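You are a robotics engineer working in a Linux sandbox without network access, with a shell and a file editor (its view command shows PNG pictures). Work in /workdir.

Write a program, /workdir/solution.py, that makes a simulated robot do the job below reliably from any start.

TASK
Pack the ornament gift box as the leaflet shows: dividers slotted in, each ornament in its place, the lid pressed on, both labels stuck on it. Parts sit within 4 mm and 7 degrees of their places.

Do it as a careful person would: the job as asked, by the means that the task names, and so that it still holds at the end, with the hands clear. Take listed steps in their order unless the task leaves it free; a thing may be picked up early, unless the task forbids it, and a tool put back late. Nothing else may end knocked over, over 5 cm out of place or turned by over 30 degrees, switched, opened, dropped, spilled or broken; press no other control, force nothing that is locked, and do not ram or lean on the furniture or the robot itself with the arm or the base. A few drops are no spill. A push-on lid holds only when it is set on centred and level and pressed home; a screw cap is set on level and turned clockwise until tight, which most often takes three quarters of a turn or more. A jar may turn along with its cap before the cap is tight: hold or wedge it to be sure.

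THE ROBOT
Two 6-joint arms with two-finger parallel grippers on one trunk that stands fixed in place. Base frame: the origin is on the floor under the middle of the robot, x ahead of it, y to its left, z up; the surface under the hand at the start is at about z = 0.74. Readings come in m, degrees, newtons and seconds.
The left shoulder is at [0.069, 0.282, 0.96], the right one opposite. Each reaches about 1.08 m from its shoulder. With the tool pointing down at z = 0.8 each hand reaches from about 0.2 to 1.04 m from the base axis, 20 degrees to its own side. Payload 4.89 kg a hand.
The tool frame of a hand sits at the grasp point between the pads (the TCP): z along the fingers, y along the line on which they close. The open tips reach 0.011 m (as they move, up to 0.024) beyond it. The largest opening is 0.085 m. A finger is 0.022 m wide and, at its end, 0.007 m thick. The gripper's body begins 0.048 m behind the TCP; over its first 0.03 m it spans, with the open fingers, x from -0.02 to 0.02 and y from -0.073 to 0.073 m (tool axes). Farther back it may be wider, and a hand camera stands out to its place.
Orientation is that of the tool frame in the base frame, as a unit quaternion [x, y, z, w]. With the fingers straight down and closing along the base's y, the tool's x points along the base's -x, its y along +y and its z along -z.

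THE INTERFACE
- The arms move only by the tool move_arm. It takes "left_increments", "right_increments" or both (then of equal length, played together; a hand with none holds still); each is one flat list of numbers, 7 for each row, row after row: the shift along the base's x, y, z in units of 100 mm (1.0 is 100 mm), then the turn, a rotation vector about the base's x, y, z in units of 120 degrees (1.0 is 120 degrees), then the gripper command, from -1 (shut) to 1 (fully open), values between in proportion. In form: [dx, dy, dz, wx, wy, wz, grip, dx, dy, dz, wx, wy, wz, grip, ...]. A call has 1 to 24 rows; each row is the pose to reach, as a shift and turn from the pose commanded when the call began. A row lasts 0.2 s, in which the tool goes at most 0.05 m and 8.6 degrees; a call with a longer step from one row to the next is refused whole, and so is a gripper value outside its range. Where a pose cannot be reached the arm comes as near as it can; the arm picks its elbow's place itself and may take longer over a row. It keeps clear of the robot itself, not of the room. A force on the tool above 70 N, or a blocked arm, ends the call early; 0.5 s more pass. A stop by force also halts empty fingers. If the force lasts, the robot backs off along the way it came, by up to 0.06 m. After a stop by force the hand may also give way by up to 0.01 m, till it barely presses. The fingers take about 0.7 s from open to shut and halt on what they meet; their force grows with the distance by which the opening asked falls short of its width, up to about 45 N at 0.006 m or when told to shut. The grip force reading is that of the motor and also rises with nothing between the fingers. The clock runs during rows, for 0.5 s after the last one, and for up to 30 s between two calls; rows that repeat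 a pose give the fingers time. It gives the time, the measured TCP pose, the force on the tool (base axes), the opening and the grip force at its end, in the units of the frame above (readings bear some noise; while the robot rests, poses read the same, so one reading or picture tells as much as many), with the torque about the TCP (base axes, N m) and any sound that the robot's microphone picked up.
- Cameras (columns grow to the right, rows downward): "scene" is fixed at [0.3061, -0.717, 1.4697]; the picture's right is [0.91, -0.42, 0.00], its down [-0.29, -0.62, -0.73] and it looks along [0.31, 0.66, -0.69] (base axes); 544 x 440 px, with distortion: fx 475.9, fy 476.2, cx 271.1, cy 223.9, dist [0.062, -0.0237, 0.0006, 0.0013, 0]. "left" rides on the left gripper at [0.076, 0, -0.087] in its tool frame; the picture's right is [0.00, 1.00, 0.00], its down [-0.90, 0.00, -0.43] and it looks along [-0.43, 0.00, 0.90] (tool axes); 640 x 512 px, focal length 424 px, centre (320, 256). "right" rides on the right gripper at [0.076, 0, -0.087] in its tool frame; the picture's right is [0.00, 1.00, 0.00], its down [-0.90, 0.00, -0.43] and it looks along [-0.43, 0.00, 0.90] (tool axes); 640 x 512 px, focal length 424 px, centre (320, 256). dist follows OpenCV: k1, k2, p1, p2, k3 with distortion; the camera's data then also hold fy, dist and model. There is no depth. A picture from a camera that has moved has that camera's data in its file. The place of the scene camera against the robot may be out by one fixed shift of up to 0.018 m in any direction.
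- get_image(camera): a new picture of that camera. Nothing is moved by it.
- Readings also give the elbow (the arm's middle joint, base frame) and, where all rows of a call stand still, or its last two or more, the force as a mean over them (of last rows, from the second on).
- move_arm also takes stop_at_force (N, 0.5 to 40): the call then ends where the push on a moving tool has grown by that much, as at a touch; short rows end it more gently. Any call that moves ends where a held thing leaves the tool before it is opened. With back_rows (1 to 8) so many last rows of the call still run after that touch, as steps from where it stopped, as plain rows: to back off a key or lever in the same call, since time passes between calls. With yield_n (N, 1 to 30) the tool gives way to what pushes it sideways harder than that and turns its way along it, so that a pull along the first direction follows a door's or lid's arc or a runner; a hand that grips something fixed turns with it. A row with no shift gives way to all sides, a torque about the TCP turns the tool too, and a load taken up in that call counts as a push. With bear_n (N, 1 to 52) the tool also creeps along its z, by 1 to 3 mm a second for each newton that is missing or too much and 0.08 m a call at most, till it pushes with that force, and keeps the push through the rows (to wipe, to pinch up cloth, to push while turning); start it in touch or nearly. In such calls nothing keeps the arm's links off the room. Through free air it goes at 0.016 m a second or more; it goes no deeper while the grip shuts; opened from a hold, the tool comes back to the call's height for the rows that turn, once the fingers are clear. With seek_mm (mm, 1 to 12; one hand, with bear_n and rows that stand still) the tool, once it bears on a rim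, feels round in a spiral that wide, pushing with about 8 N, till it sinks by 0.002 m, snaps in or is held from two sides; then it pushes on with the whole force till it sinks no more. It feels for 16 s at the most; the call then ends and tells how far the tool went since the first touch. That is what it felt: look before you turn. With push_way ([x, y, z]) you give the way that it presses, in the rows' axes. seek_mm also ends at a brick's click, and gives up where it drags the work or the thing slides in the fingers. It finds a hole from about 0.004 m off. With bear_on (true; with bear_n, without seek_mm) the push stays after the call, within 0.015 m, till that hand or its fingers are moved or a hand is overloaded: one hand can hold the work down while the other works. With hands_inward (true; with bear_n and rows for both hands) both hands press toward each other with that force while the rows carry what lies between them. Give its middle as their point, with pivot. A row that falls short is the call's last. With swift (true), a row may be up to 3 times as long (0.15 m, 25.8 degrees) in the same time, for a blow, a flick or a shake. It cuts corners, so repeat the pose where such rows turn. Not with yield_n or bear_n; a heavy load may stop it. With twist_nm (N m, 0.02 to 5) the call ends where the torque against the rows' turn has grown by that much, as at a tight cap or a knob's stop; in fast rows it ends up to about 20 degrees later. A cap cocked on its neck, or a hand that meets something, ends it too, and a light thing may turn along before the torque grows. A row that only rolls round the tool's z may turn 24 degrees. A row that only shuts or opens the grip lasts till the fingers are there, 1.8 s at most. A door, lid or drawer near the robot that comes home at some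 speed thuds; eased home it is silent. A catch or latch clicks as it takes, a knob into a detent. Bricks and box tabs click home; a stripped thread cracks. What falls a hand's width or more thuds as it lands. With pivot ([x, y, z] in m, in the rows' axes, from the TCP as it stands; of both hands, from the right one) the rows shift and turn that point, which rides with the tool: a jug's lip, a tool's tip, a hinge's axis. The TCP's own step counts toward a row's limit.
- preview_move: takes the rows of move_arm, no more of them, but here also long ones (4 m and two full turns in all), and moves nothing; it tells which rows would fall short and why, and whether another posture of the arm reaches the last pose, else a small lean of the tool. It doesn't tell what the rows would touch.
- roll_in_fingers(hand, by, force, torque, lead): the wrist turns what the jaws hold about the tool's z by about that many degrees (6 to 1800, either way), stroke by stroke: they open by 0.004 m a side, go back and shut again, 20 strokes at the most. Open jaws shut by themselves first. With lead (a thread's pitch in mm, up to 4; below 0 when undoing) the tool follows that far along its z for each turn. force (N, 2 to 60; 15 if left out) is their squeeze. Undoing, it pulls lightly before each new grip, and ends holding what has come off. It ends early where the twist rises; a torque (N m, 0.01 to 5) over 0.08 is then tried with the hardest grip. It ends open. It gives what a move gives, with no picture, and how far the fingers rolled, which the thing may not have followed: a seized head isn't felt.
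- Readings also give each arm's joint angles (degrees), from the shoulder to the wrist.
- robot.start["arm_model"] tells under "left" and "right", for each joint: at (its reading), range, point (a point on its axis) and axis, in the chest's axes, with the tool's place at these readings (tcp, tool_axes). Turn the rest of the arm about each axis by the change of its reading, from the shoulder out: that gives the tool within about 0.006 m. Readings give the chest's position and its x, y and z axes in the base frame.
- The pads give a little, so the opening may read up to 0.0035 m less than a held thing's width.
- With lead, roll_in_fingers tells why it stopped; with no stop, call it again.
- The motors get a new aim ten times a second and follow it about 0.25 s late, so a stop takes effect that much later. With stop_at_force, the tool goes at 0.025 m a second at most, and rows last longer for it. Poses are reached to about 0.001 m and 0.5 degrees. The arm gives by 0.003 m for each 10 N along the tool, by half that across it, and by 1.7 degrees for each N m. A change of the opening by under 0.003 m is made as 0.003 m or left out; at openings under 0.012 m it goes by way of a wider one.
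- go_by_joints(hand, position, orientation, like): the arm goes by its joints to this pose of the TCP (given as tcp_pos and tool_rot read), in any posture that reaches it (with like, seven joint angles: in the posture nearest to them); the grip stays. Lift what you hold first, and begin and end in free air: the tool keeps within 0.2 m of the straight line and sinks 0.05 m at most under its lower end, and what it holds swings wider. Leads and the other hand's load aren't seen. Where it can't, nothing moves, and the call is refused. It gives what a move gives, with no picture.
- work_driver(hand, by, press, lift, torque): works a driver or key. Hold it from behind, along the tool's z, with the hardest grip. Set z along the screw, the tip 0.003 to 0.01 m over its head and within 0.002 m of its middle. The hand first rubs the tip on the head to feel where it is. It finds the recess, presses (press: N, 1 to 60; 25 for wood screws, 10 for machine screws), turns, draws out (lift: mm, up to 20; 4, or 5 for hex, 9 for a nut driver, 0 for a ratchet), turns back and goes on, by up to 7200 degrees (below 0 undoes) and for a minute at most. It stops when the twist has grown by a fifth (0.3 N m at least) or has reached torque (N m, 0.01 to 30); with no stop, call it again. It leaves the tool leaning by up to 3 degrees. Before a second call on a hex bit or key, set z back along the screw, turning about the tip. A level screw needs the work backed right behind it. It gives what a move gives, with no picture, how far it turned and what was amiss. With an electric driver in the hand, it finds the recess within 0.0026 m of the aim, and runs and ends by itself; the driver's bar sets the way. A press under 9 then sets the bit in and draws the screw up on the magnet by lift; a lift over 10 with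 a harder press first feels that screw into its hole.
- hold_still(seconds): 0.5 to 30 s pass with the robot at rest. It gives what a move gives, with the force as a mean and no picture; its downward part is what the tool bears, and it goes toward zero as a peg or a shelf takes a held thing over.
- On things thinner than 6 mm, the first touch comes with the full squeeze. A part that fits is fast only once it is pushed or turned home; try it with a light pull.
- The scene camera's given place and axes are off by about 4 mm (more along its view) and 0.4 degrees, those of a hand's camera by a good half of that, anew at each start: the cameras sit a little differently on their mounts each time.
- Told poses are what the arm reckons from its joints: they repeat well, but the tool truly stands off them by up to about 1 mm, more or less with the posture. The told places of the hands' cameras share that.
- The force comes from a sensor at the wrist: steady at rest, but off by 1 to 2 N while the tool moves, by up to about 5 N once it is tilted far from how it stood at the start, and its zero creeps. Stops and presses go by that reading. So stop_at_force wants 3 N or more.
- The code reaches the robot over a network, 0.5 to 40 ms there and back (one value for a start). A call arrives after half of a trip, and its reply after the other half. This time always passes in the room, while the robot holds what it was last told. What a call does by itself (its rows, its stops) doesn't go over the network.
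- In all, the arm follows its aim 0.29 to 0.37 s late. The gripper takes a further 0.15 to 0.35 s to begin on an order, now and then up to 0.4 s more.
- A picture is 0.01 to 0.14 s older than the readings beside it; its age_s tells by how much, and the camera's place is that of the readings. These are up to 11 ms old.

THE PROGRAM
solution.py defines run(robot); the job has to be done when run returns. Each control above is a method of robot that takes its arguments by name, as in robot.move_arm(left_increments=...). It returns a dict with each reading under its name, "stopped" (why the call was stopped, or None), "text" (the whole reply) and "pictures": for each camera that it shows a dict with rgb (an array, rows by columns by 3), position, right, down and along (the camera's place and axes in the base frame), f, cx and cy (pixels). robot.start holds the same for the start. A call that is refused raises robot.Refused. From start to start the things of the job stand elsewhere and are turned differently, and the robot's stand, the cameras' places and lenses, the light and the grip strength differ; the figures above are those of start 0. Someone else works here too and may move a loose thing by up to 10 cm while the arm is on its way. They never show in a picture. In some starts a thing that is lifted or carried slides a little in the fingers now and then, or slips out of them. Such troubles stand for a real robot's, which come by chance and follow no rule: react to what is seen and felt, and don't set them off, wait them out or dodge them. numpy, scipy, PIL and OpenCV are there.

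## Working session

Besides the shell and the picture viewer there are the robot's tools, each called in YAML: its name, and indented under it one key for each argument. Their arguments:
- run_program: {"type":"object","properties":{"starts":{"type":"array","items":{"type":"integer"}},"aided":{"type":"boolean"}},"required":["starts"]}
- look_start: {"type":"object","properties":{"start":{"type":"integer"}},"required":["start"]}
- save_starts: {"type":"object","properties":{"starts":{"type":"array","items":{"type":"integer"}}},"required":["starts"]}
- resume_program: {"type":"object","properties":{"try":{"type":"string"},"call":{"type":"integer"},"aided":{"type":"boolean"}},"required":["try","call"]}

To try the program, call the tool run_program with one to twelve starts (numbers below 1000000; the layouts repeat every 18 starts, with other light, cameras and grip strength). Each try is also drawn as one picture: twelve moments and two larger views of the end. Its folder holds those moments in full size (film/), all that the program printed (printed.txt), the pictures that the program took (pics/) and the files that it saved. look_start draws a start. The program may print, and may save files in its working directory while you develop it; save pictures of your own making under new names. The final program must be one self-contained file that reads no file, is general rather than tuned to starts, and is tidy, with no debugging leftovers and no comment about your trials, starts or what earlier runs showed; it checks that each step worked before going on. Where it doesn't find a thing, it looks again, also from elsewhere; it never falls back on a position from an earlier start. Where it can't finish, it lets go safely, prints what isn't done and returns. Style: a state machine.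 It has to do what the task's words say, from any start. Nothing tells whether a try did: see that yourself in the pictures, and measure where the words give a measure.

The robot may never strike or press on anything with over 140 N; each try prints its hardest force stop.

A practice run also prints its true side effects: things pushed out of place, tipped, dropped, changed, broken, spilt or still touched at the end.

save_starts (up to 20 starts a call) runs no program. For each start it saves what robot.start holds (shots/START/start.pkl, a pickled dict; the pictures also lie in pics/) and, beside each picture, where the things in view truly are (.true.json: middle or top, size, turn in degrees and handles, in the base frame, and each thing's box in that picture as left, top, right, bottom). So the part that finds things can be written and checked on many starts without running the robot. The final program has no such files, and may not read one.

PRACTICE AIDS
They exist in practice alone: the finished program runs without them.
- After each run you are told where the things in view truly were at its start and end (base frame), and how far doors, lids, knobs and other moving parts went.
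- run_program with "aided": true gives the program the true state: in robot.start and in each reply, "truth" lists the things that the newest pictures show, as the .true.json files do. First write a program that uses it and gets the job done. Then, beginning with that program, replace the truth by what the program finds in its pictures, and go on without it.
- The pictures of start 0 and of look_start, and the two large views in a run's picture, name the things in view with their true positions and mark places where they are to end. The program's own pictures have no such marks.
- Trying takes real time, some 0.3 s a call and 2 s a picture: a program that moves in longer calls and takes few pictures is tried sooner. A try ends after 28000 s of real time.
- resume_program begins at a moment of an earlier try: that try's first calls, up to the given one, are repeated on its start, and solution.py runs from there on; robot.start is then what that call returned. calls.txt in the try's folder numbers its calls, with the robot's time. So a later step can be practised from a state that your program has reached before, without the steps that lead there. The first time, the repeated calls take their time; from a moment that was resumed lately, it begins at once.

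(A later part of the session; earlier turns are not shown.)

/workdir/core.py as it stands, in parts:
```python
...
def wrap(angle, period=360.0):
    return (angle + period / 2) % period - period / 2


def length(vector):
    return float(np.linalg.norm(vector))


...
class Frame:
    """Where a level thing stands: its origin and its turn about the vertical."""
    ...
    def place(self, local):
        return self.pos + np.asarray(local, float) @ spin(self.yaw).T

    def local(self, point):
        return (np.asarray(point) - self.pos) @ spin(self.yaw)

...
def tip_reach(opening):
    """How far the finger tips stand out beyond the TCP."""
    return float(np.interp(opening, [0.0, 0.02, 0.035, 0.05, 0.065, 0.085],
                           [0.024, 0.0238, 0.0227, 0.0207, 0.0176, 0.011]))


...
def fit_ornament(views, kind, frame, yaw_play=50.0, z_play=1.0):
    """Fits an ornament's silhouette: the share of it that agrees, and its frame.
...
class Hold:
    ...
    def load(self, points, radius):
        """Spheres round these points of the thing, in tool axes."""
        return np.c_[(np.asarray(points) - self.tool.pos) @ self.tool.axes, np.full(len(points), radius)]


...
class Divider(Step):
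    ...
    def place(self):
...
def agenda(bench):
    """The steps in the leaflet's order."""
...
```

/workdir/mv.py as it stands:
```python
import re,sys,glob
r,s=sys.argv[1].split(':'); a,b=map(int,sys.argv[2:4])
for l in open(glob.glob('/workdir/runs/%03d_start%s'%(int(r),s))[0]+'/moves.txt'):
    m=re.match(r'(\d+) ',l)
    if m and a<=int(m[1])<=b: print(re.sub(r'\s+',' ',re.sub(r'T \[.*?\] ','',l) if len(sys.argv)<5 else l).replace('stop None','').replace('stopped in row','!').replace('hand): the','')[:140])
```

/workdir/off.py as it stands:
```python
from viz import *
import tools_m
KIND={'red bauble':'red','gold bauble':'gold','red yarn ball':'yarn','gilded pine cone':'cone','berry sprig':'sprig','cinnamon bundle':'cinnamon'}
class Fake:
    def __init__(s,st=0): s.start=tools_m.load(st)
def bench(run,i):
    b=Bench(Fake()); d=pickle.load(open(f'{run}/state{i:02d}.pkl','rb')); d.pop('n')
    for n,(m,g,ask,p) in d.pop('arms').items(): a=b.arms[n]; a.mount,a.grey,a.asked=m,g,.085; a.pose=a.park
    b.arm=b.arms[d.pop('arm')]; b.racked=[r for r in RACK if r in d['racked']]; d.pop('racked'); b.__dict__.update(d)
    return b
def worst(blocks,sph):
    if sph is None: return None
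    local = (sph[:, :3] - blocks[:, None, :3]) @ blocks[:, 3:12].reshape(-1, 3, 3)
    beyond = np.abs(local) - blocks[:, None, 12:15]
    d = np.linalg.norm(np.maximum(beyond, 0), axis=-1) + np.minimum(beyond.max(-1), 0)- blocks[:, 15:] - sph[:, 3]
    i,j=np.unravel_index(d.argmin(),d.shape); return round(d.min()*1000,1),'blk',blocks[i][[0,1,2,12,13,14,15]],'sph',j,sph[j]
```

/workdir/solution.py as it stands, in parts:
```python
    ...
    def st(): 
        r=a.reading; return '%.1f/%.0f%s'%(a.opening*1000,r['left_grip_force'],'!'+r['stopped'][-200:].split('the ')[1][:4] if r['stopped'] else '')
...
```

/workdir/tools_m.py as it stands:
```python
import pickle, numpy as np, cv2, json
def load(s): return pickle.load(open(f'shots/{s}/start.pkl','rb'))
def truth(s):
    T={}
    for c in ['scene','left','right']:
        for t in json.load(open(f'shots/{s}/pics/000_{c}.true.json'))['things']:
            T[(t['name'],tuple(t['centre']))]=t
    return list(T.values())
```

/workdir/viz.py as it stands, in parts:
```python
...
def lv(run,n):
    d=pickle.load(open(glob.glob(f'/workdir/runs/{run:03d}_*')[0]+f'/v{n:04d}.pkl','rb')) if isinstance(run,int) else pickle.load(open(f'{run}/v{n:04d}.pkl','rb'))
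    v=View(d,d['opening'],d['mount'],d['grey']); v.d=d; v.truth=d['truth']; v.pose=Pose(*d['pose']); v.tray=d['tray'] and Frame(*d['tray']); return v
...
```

```bash
cd /workdir
cat > t_hand.py <<'E'
from off import *
import os,sys
np.set_printoptions(precision=1)
NAME={'cone':'pine','yarn':'yarn','gold':'gold','red':'red b','cinnamon':'cinn','sprig':'sprig'}
for R in sys.argv[1:]:
  b=bench(R,4); steps={s.name:s for s in agenda(b)}
  for f in sorted(os.listdir(R)):
    if not f.startswith('v0'): continue
    d=pickle.load(open(R+'/'+f,'rb')); st=steps[d['tag'][0]]
    if not isinstance(st,Ornament) or d['tag'][1] not in('place',): continue
    v=lv(R,int(f[1:5])); p=v.pose
    xs=[x for x in v.truth if KIND.get(x['name'])==st.kind and length(np.array(x['centre'])-p.pos)<.05]
    if not xs: print(f,st.kind,'not in truth'); continue
    x=xs[0]; c=np.array(x['centre']); F=Frame(p.pos-UP*(tip_reach(st.way.width*MM)-st.way.depth*MM),p.yaw)
    ty=x['yaw']-(90 if st.kind in('cone','sprig') else 0); tw=0 if abs(wrap(ty-p.yaw))<90 else 180
    e=Frame(F.pos,p.yaw+tw); e=Frame(e.place((-st.way.along[0]*MM,0,0)),e.yaw)
    o=[]
    for zp in (.01,3):
        sh,g=fit_ornament([v],st.kind,e,yaw_play=.3,z_play=zp); o.append('%.2f %s'%(sh,F.local(g.pos)*1000))
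    print(f[1:5],st.kind,'exp',F.local(e.pos)*1000,'true',F.local(c)*1000,'tilt',x['tilt'],'fit',*o)
E
python3 t_hand.py runs/044_start6 runs/044_start7; python3 mv.py 44:6 156 168
```

```text
0137 cone exp [-4.  0.  0.] true [-4.1 -0.1 -0.8] tilt 90 fit 1.00 [-5.4 -0.3  0. ] 1.00 [-6.8 -0.4  2.1]
0158 cone exp [4. 0. 0.] true [ 4.1 -0.2 -1.6] tilt 90 fit 0.77 [ 9.1  0.1 -0. ] 0.76 [ 29.    0.4 -26.7]
0179 yarn exp [0. 0. 0.] true [-1.1  0.4  0.1] tilt 128 fit 0.97 [-1.   0.2 -0. ] 1.00 [-0.8  0.3 -0.3]
0232 gold exp [0. 0. 0.] true [-1.5  0.8  0.4] tilt 50 fit 0.59 [-1.9 -1.3 -0. ] 0.53 [  5.6  -1.3 -10.8]
0250 gold exp [0. 0. 0.] true [-2.3 -0.1  0.2] tilt 50 fit 0.59 [-1.6  0.1 -0. ] 0.60 [ 2.   0.1 -5.4]
0255 gold exp [0. 0. 0.] true [-2.1  0.1  0.5] tilt 50 fit 0.65 [-1.6 -0.  -0. ] 0.64 [ 1.7  0.1 -4.9]
0260 gold exp [0. 0. 0.] true [-1.9 -0.   0.3] tilt 49 fit 0.59 [-1.5  0.1 -0. ] 0.64 [ 2.   0.1 -5.2]
0265 gold exp [0. 0. 0.] true [-1.7 -0.4  0.4] tilt 49 fit 0.71 [-1.4  0.3 -0. ] 0.70 [ 2.2  0.2 -5.3]
0270 gold exp [0. 0. 0.] true [-1.9 -0.3  0.1] tilt 49 fit 0.68 [-1.6  0.2 -0. ] 0.66 [ 1.9  0.2 -5.2]
0275 gold exp [0. 0. 0.] true [-2.2  0.   0.6] tilt 47 fit 0.71 [-1.9  0.1 -0. ] 0.73 [ 1.7  0.1 -5.4]
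0294 red exp [0. 0. 0.] true [-0.5  0.1  0.1] tilt 51 fit 0.72 [ 0.8 -1.6 -0. ] 0.70 [ 3.8 -1.5 -4.2]
0312 red exp [0. 0. 0.] true [-0.8 -0.2  1.3] tilt 50 fit 0.75 [ 0.1  0.3 -0. ] 0.73 [ 2.9  0.4 -4. ]
0329 cinnamon exp [0. 0. 0.] true [ 0.6 -0.2  0.6] tilt 0 fit 0.93 [ 1.4 -0.7 -0. ] 0.93 [ 2.  -0.7 -1.5]
0331 cinnamon exp [0. 0. 0.] true [-0.2 -0.1 -0.3] tilt 0 fit 0.93 [ 1.7 -0.7 -0. ] 0.93 [ 2.  -0.7 -0.8]
0372 cinnamon exp [0. 0. 0.] true [-1.   0.1  0. ] tilt 120 fit 0.99 [-0.3 -0.7 -0. ] 0.99 [ 0.2 -0.7 -1.3]
0374 cinnamon exp [0. 0. 0.] true [-0.6 -0.4 -0.1] tilt 120 fit 0.95 [ 0.4 -0.4  0. ] 0.99 [-0.9 -0.4  4.4]
0397 sprig exp [0. 0. 0.] true [ 0.6 -0.3  0.1] tilt 0 fit 0.82 [ 0.2 -0.7 -0. ] 0.83 [ 0.5 -0.7 -0.6]
0136 cone exp [-4.  0.  0.] true [-4.2  0.1 -0.2] tilt 90 fit 0.93 [-6.  -0.3  0. ] 0.93 [-6.9 -0.2  1.2]
0159 cone exp [4. 0. 0.] true [ 4.   0.2 -3.8] tilt 90 fit 0.64 [0.9 0.1 0. ] 0.73 [-3.8  0.   6.7]
0218 yarn exp [0. 0. 0.] true [-0.9  0.2 -0.5] tilt 152 fit 1.00 [-1.7  0.5 -0. ] 1.00 [-1.5  0.5 -0.3]
0328 gold exp [0. 0. 0.] true [-1.3 -0.4  0.6] tilt 49 fit 0.67 [-1.8 -0.4 -0. ] 0.67 [ 2.  -0.6 -4.7]
0345 gold exp [0. 0. 0.] true [-0.7  0.3  0.3] tilt 50 fit 0.76 [-0.4 -0.2 -0. ] 0.74 [ 4.3 -0.3 -6.4]
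0362 red exp [0. 0. 0.] true [-0.  -0.1  0. ] tilt 50 fit 0.71 [-0.7  0.2 -0. ] 0.68 [ 2.   0.3 -3.6]
0379 red exp [0. 0. 0.] true [-2.5  0.6  1.3] tilt 51 fit 0.79 [-0.8 -0.2 -0. ] 0.73 [ 3.5 -0.2 -5.9]
0412 cinnamon exp [0. 0. 0.] true [ 0.  -0.1  0. ] tilt 0 fit 0.99 [-0.5  0.1 -0. ] 0.99 [ 0.4  0.1 -2. ]
0414 cinnamon exp [0. 0. 0.] true [-0.3 -0.3 -0.1] tilt 0 fit 0.97 [-0.5  0.2 -0. ] 0.97 [-0.1  0.2 -0.9]
0437 cinnamon exp [0. 0. 0.] true [27.1 -0.  -0.5] tilt 0 fit 0.99 [27.6 -0.   0. ] 0.99 [26.2  0.   2.5]
0569 sprig exp [0. 0. 0.] true [ 1.1 -1.1  2.7] tilt 80 fit 0.67 [ 4.3  0.3 -0. ] 0.65 [4.1 0.4 0.3]
156 l t316 [773.2 315.3 839.1] F [ 0.4 0.2 -1. ] w 29.5 rows 5  
157 l t320 [712. -24.1 859.7] F [0.6 0.5 0.1] w 29.5 rows 18  
159 l t321 [706.2 -23. 829.3] F [ 0.9 0. -0.5] w 29.5 rows 1  
160 l t325 [706.1 -23.1 778.8] F [ 0.8 -0.3 0.6] w 29.5 rows 14 stop 4 ! 14 (left  force on the tool changed 
161 l t327 [706.1 -23.1 778.8] F [ 0.7 -0.4 0. ] w 31.7 rows 2  
162 l t328 [707. -23.5 823.9] F [ 0.6 0.5 -0.5] w 31.7 rows 6  
163 l t330 [716.7 5.6 824.2] F [ 0.4 -0.6 -0.5] w 0.0 rows 5  
164 l t334 [717.2 5.6 770.9] F [ 0.9 0.2 -0.2] w 0.0 rows 14 stop 5 
165 l t337 [715.3 -4.6 770.8] F [ 1. 0.3 -0.3] w 0.0 rows 12  
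166 l t339 [715.6 -3.3 824. ] F [ 0. -0.1 -0.8] w 0.0 rows 6  
167 l t341 [739.8 -33.7 859.1] F [ 0.4 0.1 -1.2] w 85.0 rows 9  
```

```bash
cd /workdir && ls && wc -l src/* && cat sol.sh build.sh
```

```text
__pycache__
base_lib.py
build.sh
core.py
dev.py
ds.py
geo.py
harness.py
lg.py
mont.py
mounts.pkl
mv.py
off.py
pics
runs
shots
sol.sh
solution.py
src
start0
t_berry.py
t_cal.py
t_cal2.py
t_cap.py
t_col.py
t_fit.py
t_fix.py
t_hand.py
t_lab.py
t_lid.py
t_m1.py
t_orn.py
t_spot.py
tmp
tools_m.py
viz.py
vr.py
vw.py
vz.py
   85 src/10_geometry.py
   92 src/20_view.py
  166 src/25_outline.py
  104 src/26_fixtures.py
  180 src/27_ornaments.py
  244 src/30_arm.py
  224 src/40_bench.py
  265 src/50_steps.py
  263 src/55_ornament.py
  250 src/60_lid.py
   56 src/70_run.py
 1929 total
#!/bin/sh
# sol.sh 'args'
sh /workdir/build.sh
printf "import sys; sys.path.insert(0,'/workdir')\nimport harness\ndef run(robot): harness.run(robot,$1)\n" > /workdir/solution.py
cat src/*.py > core.py
```

```bash
cd /workdir && cat src/10_geometry.py src/20_view.py src/25_outline.py
```

```text
import itertools
from collections import Counter
from contextlib import suppress
from dataclasses import dataclass, replace
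from enum import Enum
from functools import cached_property, lru_cache

import cv2
import numpy as np
from scipy.ndimage import map_coordinates
from scipy.optimize import least_squares
from scipy.spatial.transform import Rotation

MM = 0.001
UP = np.array([0.0, 0.0, 1.0])
TABLE = 0.74
FLOOR = TABLE + 0.004                       # inside of the tray
RIM = TABLE + 0.044
DOWNWARD = np.diag([-1.0, 1.0, -1.0])       # tool axes at yaw 0
CAMERA_AT = np.array([0.076, 0.0, -0.087])  # in tool axes
CAMERA_ALONG = np.array([-0.431, 0.0, 0.902])


# ------------------------------------------------------------------ geometry

def turn(vector):
    """Rotation matrix of a rotation vector in degrees."""
    return Rotation.from_rotvec(vector, degrees=True).as_matrix()


def spin(yaw):
    return turn([0.0, 0.0, yaw])


def heading(yaw):
    return np.array([np.cos(np.radians(yaw)), np.sin(np.radians(yaw)), 0.0])


def bearing(vector):
    return float(np.degrees(np.arctan2(vector[1], vector[0])))


def wrap(angle, period=360.0):
    return (angle + period / 2) % period - period / 2


def length(vector):
    return float(np.linalg.norm(vector))


def flat(vector):
    return np.array([vector[0], vector[1], 0.0])


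def at_height(point, z):
    return np.array([point[0], point[1], z])


@dataclass
class Frame:
    """Where a level thing stands: its origin and its turn about the vertical."""
    pos: np.ndarray
    yaw: float

    def place(self, local):
        return self.pos + np.asarray(local, float) @ spin(self.yaw).T

    def local(self, point):
        return (np.asarray(point) - self.pos) @ spin(self.yaw)

    def moved(self, change):
        """Changed by (dx, dy, dyaw[, dz]), in millimetres and degrees."""
        dz = change[3] if len(change) > 3 else 0.0
        return Frame(self.pos + MM * np.array([change[0], change[1], dz]), self.yaw + change[2])


def tip_reach(opening):
    """How far the finger tips stand out beyond the TCP."""
    return float(np.interp(opening, [0.0, 0.02, 0.035, 0.05, 0.065, 0.085],
                           [0.024, 0.0238, 0.0227, 0.0207, 0.0176, 0.011]))


def corners(xs, ys, zs):
    return np.array(list(itertools.product(xs, ys, zs)), float)


# ------------------------------------------------------------------ pictures

class View:
    """A picture of a hand camera, with that camera's place."""

    def __init__(self, picture, opening, mount, grey=None):
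        self.grey = grey
        self.rgb = picture["rgb"].astype(np.float32)
        self.f = picture["f"]
        self.centre = np.array([picture["cx"], picture["cy"]])
        self.told_pos = np.array(picture["position"], float)
        axes = np.column_stack([picture["right"], picture["down"], picture["along"]])
        self.told_axes = Rotation.from_matrix(axes).as_matrix()
        self.remount(mount)
        self.clear = self._beside_fingers(opening)
        self.smooth = cv2.GaussianBlur(self.rgb, (0, 0), 0.7)

    def remount(self, mount):
        """Applies the camera's error on its mount: shift (mm) and turn (degrees)."""
        self.pos = self.told_pos + self.told_axes @ mount[:3] * MM
        self.axes = self.told_axes @ turn(mount[3:])

    def _beside_fingers(self, opening):
        tool_to_camera = np.array([[0.0, 1.0, 0.0], [-0.902, 0.0, -0.431], CAMERA_ALONG])
        tip, half = tip_reach(opening), opening / 2
        pad = corners((-0.011, 0.011), (half, half + 0.013), (tip - 0.04, tip))
        links = np.vstack([corners((-0.014, 0.014), (half, half + 0.03), (tip - 0.04,)),
                           corners((-0.02, 0.02), (0.02, 0.07), (-0.07,))])
        hidden = np.zeros(self.rgb.shape[:2], np.uint8)
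        for part, side in itertools.product((pad, links), (1, -1)):
            seen = (part * [1, side, 1] - CAMERA_AT) @ tool_to_camera.T
            pixels = self.centre + self.f * seen[:, :2] / seen[:, 2:]
            cv2.fillConvexPoly(hidden, cv2.convexHull(pixels.astype(np.int32)), 1)
        hidden = cv2.dilate(hidden, np.ones((25, 25), np.uint8))
        hidden[:3], hidden[-3:], hidden[:, :3], hidden[:, -3:] = 1, 1, 1, 1
        return hidden == 0

    def project(self, points):
        seen = (np.asarray(points) - self.pos) @ self.axes
        return self.centre + self.f * seen[..., :2] / np.maximum(seen[..., 2:], 1e-3)

    def rays(self, pixels):
        offsets = (np.asarray(pixels, float) - self.centre) / self.f
        rays = np.concatenate([offsets, np.ones_like(offsets[..., :1])], -1) @ self.axes.T
        return rays / np.linalg.norm(rays, axis=-1, keepdims=True)

    def on_level(self, pixels, z):
        rays = self.rays(pixels)
        return self.pos + rays * (z - self.pos[2]) / np.minimum(rays[..., 2:], -1e-3)

    def lookup(self, image, pixels):
        """Values of the nearest pixels; outside the picture, those of its border."""
        columns = np.clip(np.rint(pixels[..., 0]), 0, image.shape[1] - 1).astype(int)
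        rows = np.clip(np.rint(pixels[..., 1]), 0, image.shape[0] - 1).astype(int)
        return image[rows, columns]

    def sees(self, points):
        return self.lookup(self.clear, self.project(points))

    def sample(self, image, pixels):
        pixels = np.asarray(pixels, np.float32)
        grid = pixels.reshape(len(pixels), -1, 2)
        values = cv2.remap(image, grid[..., 0], grid[..., 1], cv2.INTER_LINEAR,
                           borderMode=cv2.BORDER_REPLICATE)
        return values.reshape(pixels.shape[:-1] + image.shape[2:])

    def scale(self, point):
        """Pixels to a metre at a point."""
        return self.f / ((point - self.pos) @ self.axes[:, 2])

    @cached_property
    def colours(self):
        """Masks of the colours that stand out from both the grey table and kraft card."""
        logs = np.log(self.smooth + 4) - self.grey
        warm, blue = logs[..., 0] - logs[..., 1], logs[..., 2] - logs[..., 1]
        redness, light = warm + 0.8 * blue, logs.max(-1)
        return {"red": redness > 0.55,
                "brown": (redness > 0.11) & (redness <= 0.55) & (blue < -0.1),
                "gold": (redness < -0.15) & (warm > 0.06),
                "green": (redness < -0.13) & (warm <= 0.06) & (light < -0.25),
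                "lime": (redness < -0.13) & (warm <= 0.06) & (light > 0.1),
                "kraft": (np.abs(redness) < 0.11) & (blue < -0.14),
                "silver": (np.abs(warm) < 0.13) & (np.abs(blue) < 0.2)}


def table_grey(views):
    """The logarithm of the bare table's colour, as one camera sees it."""
    spots = corners(np.arange(0.35, 0.95, 0.005), np.arange(-0.5, 0.55, 0.005), (TABLE,))
    logs = np.vstack([np.log(v.lookup(v.smooth, v.project(spots[v.sees(spots)])) + 4) for v in views])
    coolness = logs[:, 2] - logs[:, 0]
    return np.median(logs[np.abs(coolness - np.percentile(coolness, 85)) < 0.08], 0)

# ------------------------------------------------------------------ fitting outlines

WARMER = np.array([1.0, 0.0, -1.0])
LIGHTER = np.array([0.33, 0.34, 0.33])
REDDER = np.array([1.0, 0.0, 0.0])


@dataclass
class Edge:
    """A straight edge. Seen from above, its left side exceeds its right side in `cue`.
    With `facing`, it shows only to a camera that stands on that side of it."""
    start: tuple
    end: tuple
    cue: np.ndarray
    facing: tuple = (0.0, 0.0, 0.0)


class Outline:
    """The edges of a thing, as points along them in the thing's own frame."""

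    def __init__(self, edges, spacing=0.005):
        rows = []
        for edge in edges:
            start, run = np.array(edge.start, float), np.subtract(edge.end, edge.start)
            count = max(2, int(length(run) / spacing))
            rows += [np.r_[start + run * (k + 0.5) / count, run / length(run), edge.cue, edge.facing]
                     for k in range(count)]
        self.points, self.tangents, self.cues, self.facing = np.hsplit(np.array(rows), 4)

    def in_view(self, view, spots, yaw):
        """For the thing at each spot: pixels, leftward normals and what can be seen."""
        axes = spin(yaw).T
        points = np.asarray(spots)[..., None, :] + self.points @ axes
        pixels = view.project(points)
        along = view.project(points + MM * self.tangents @ axes) - pixels
        along /= np.linalg.norm(along, axis=-1, keepdims=True) + 1e-9
        shown = ((view.pos - points) * (self.facing @ axes)).sum(-1) >= 0
        return pixels, along[..., ::-1] * [1, -1], shown, shown & view.lookup(view.clear, pixels)

    def contrast(self, colours_at, width, scale):
        """How plainly the edges show, given the colours at a distance in pixels across them."""
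        left, right = colours_at(width), colours_at(-width)
        return ((left - right) * self.cues).sum(-1) / (20 + (left + right).mean(-1) / 2)


class Lines(Outline):
    """An outline of thin light lines, as on clear plastic."""

    def contrast(self, colours_at, width, scale):
        middle, left, right = (colours_at(k * max(2.0, 0.0016 * scale)).mean(-1) for k in (0, 1, -1))
        return 3 * (middle - np.maximum(left, right)) / (20 + middle)


def sides(half_x, half_y, z, middle=(0.0, 0.0)):
    """Start, end and outward direction of a level rectangle's sides, anticlockwise."""
    ring = np.array([(-1, -1), (1, -1), (1, 1), (-1, 1), (-1, -1)]) * [half_x, half_y] + middle
    outward = np.array([(0, -1, 0), (1, 0, 0), (0, 1, 0), (-1, 0, 0)], float)
    return [((*a, z), (*b, z), out) for a, b, out in zip(ring, ring[1:], outward)]


def span(half, step):
    count = int(round(half / step))
    return np.arange(-count, count + 1) * step


def search_outline(views, outline, spots, yaws, step, handicap=0.0):
    """The score and frame, out of these spots and yaws, at which the outline shows best."""
    best = (-np.inf, None)
    for yaw in yaws:
        total, weight = 0.0, 0.0
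        for view in views:
            pixels, normals, shown, seen = outline.in_view(view, spots, yaw)
            scale = view.f / length(spots.mean(0) - view.pos)
            contrast = outline.contrast(lambda k: view.sample(view.smooth, pixels + k * normals),
                                        max(1.5, step * scale), scale)
            total = total + (contrast / (np.abs(contrast) + 0.15) * seen).sum(1)
            weight = weight + 0.3 * shown.sum(1) + 0.7 * seen.sum(1)
        score = total / np.maximum(weight, 1) - handicap
        if score.max() > best[0]:
            best = (float(score.max()), Frame(spots[score.argmax()], float(yaw)))
    return best


def home_in(views, outline, frame, reach, yaw_reach, finest=0.0006):
    """Searches round a frame in ever finer steps. Where the pictures leave it open, the frame stays."""
    radius = np.linalg.norm(outline.points[:, :2], axis=1).max()
    start, pull = frame.pos, 0.04 / reach
    while True:
        step = max(reach / 6, finest)
        yaw_step = np.degrees(step / radius)
        spots = frame.pos + corners(span(reach, step), span(reach, step), (0.0,))
        score, frame = search_outline(views, outline, spots, frame.yaw + span(yaw_reach, yaw_step), step,
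                                      pull * np.linalg.norm(spots - start, axis=1))
        if step <= finest:
            return score, frame
        reach, yaw_reach = 2 * step, min(2 * yaw_step, yaw_reach)


def measure_edges(view, outline, frame, window=2.5):
    """The nearest edge at each point of an outline: indices, pixels and normals."""
    pixels, normals, _, seen = outline.in_view(view, frame.pos, frame.yaw)
    steps = span(window, 0.25)
    grid = (pixels[:, None] + steps[:, None, None, None] * normals[:, None]
            + span(3, 1)[:, None] * (normals[:, None, ::-1] * [1, -1]))
    contrast = outline.contrast(lambda k: view.sample(view.smooth, grid + k * normals[:, None]).mean(2),
                                0.75, view.scale(frame.pos))
    peak = contrast.argmax(0)
    inner = np.clip(peak, 1, len(steps) - 2)
    before, top, after = (contrast[inner + k, np.arange(len(peak))] for k in (-1, 0, 1))
    offset = steps[inner] + 0.125 * (after - before) / (2 * top - before - after + 1e-6)
    good = seen & (peak == inner) & (top > 0.04)
    return np.flatnonzero(good), (pixels + offset[:, None] * normals)[good], normals[good]


def misfit(view, outline, frame, measured):
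    index, pixels, normals = measured
    return ((view.project(frame.place(outline.points[index])) - pixels) * normals).sum(1)


def fit_outline(views, outline, frame, free_height=False, both_ways=False):
    """Fits a frame to the edges near it: the share of the outline that agrees, and the frame.
    With `both_ways` it is the share of the lengthwise edges or of the others, whichever is less."""
    stiffness = np.array([0.05, 0.05, 0.05, 0.3 if free_height else 100.0])
    for _ in range(2):
        found = [measure_edges(view, outline, frame) for view in views]

        def errors(change):
            parts = [misfit(v, outline, frame.moved(change), m) for v, m in zip(views, found)]
            return np.concatenate(parts + [stiffness * change])

        result = least_squares(errors, np.zeros(4), loss="soft_l1", f_scale=0.3)
        frame = frame.moved(result.x)
    shown, seen = np.sum([outline.in_view(view, frame.pos, frame.yaw)[2:] for view in views], 0)
    agreeing = np.concatenate([index for index, _, _ in found])[np.abs(result.fun[:-4]) < 0.8]
    lengthwise = np.abs(outline.tangents[:, 0]) > 0.5
    groups = (lengthwise, ~lengthwise) if both_ways else (lengthwise | ~lengthwise,)
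    return min(group[agreeing].sum() / max(seen[group].sum(), shown[group].sum() / 2 / len(groups), 1)
               for group in groups), frame


def fit_at_any_depth(view, outline, frame):
    """The frame in which a camera that is not yet calibrated sees an outline."""
    ray = (frame.pos - view.pos) / length(frame.pos - view.pos)
    tries = [home_in([view], outline, Frame(frame.pos + depth * ray, frame.yaw), 0.012, 3.0, 0.001)
             for depth in span(0.015, 0.003)]
    return fit_outline([view], outline, max(tries, key=lambda t: t[0])[1], free_height=True)


def calibrate(views, outline, frames):
    """A camera's error on its mount, from views of one thing and its rough frame in each."""
    frame, mount = Frame(at_height(frames[0].pos, RIM), frames[0].yaw), np.zeros(6)
    for _ in range(3):
        found = [measure_edges(v, outline, f) for v, f in zip(views, frames)]

        def errors(x):
            for view in views:
                view.remount(x[:6])
            parts = [misfit(v, outline, frame.moved(x[6:]), m) for v, m in zip(views, found)]
            return np.concatenate(parts + [np.repeat(x[:6] / [6, 6, 15, 0.6, 0.6, 0.6], 16)])

        result = least_squares(errors, np.r_[mount, 0, 0, 0], loss="soft_l1", f_scale=0.3)
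        mount, frame = result.x[:6], frame.moved(result.x[6:])
        errors(np.r_[mount, 0, 0, 0])
        frames = [frame] * len(views)
    return mount, frame, float(np.median(np.abs(result.fun[:-96])))
```

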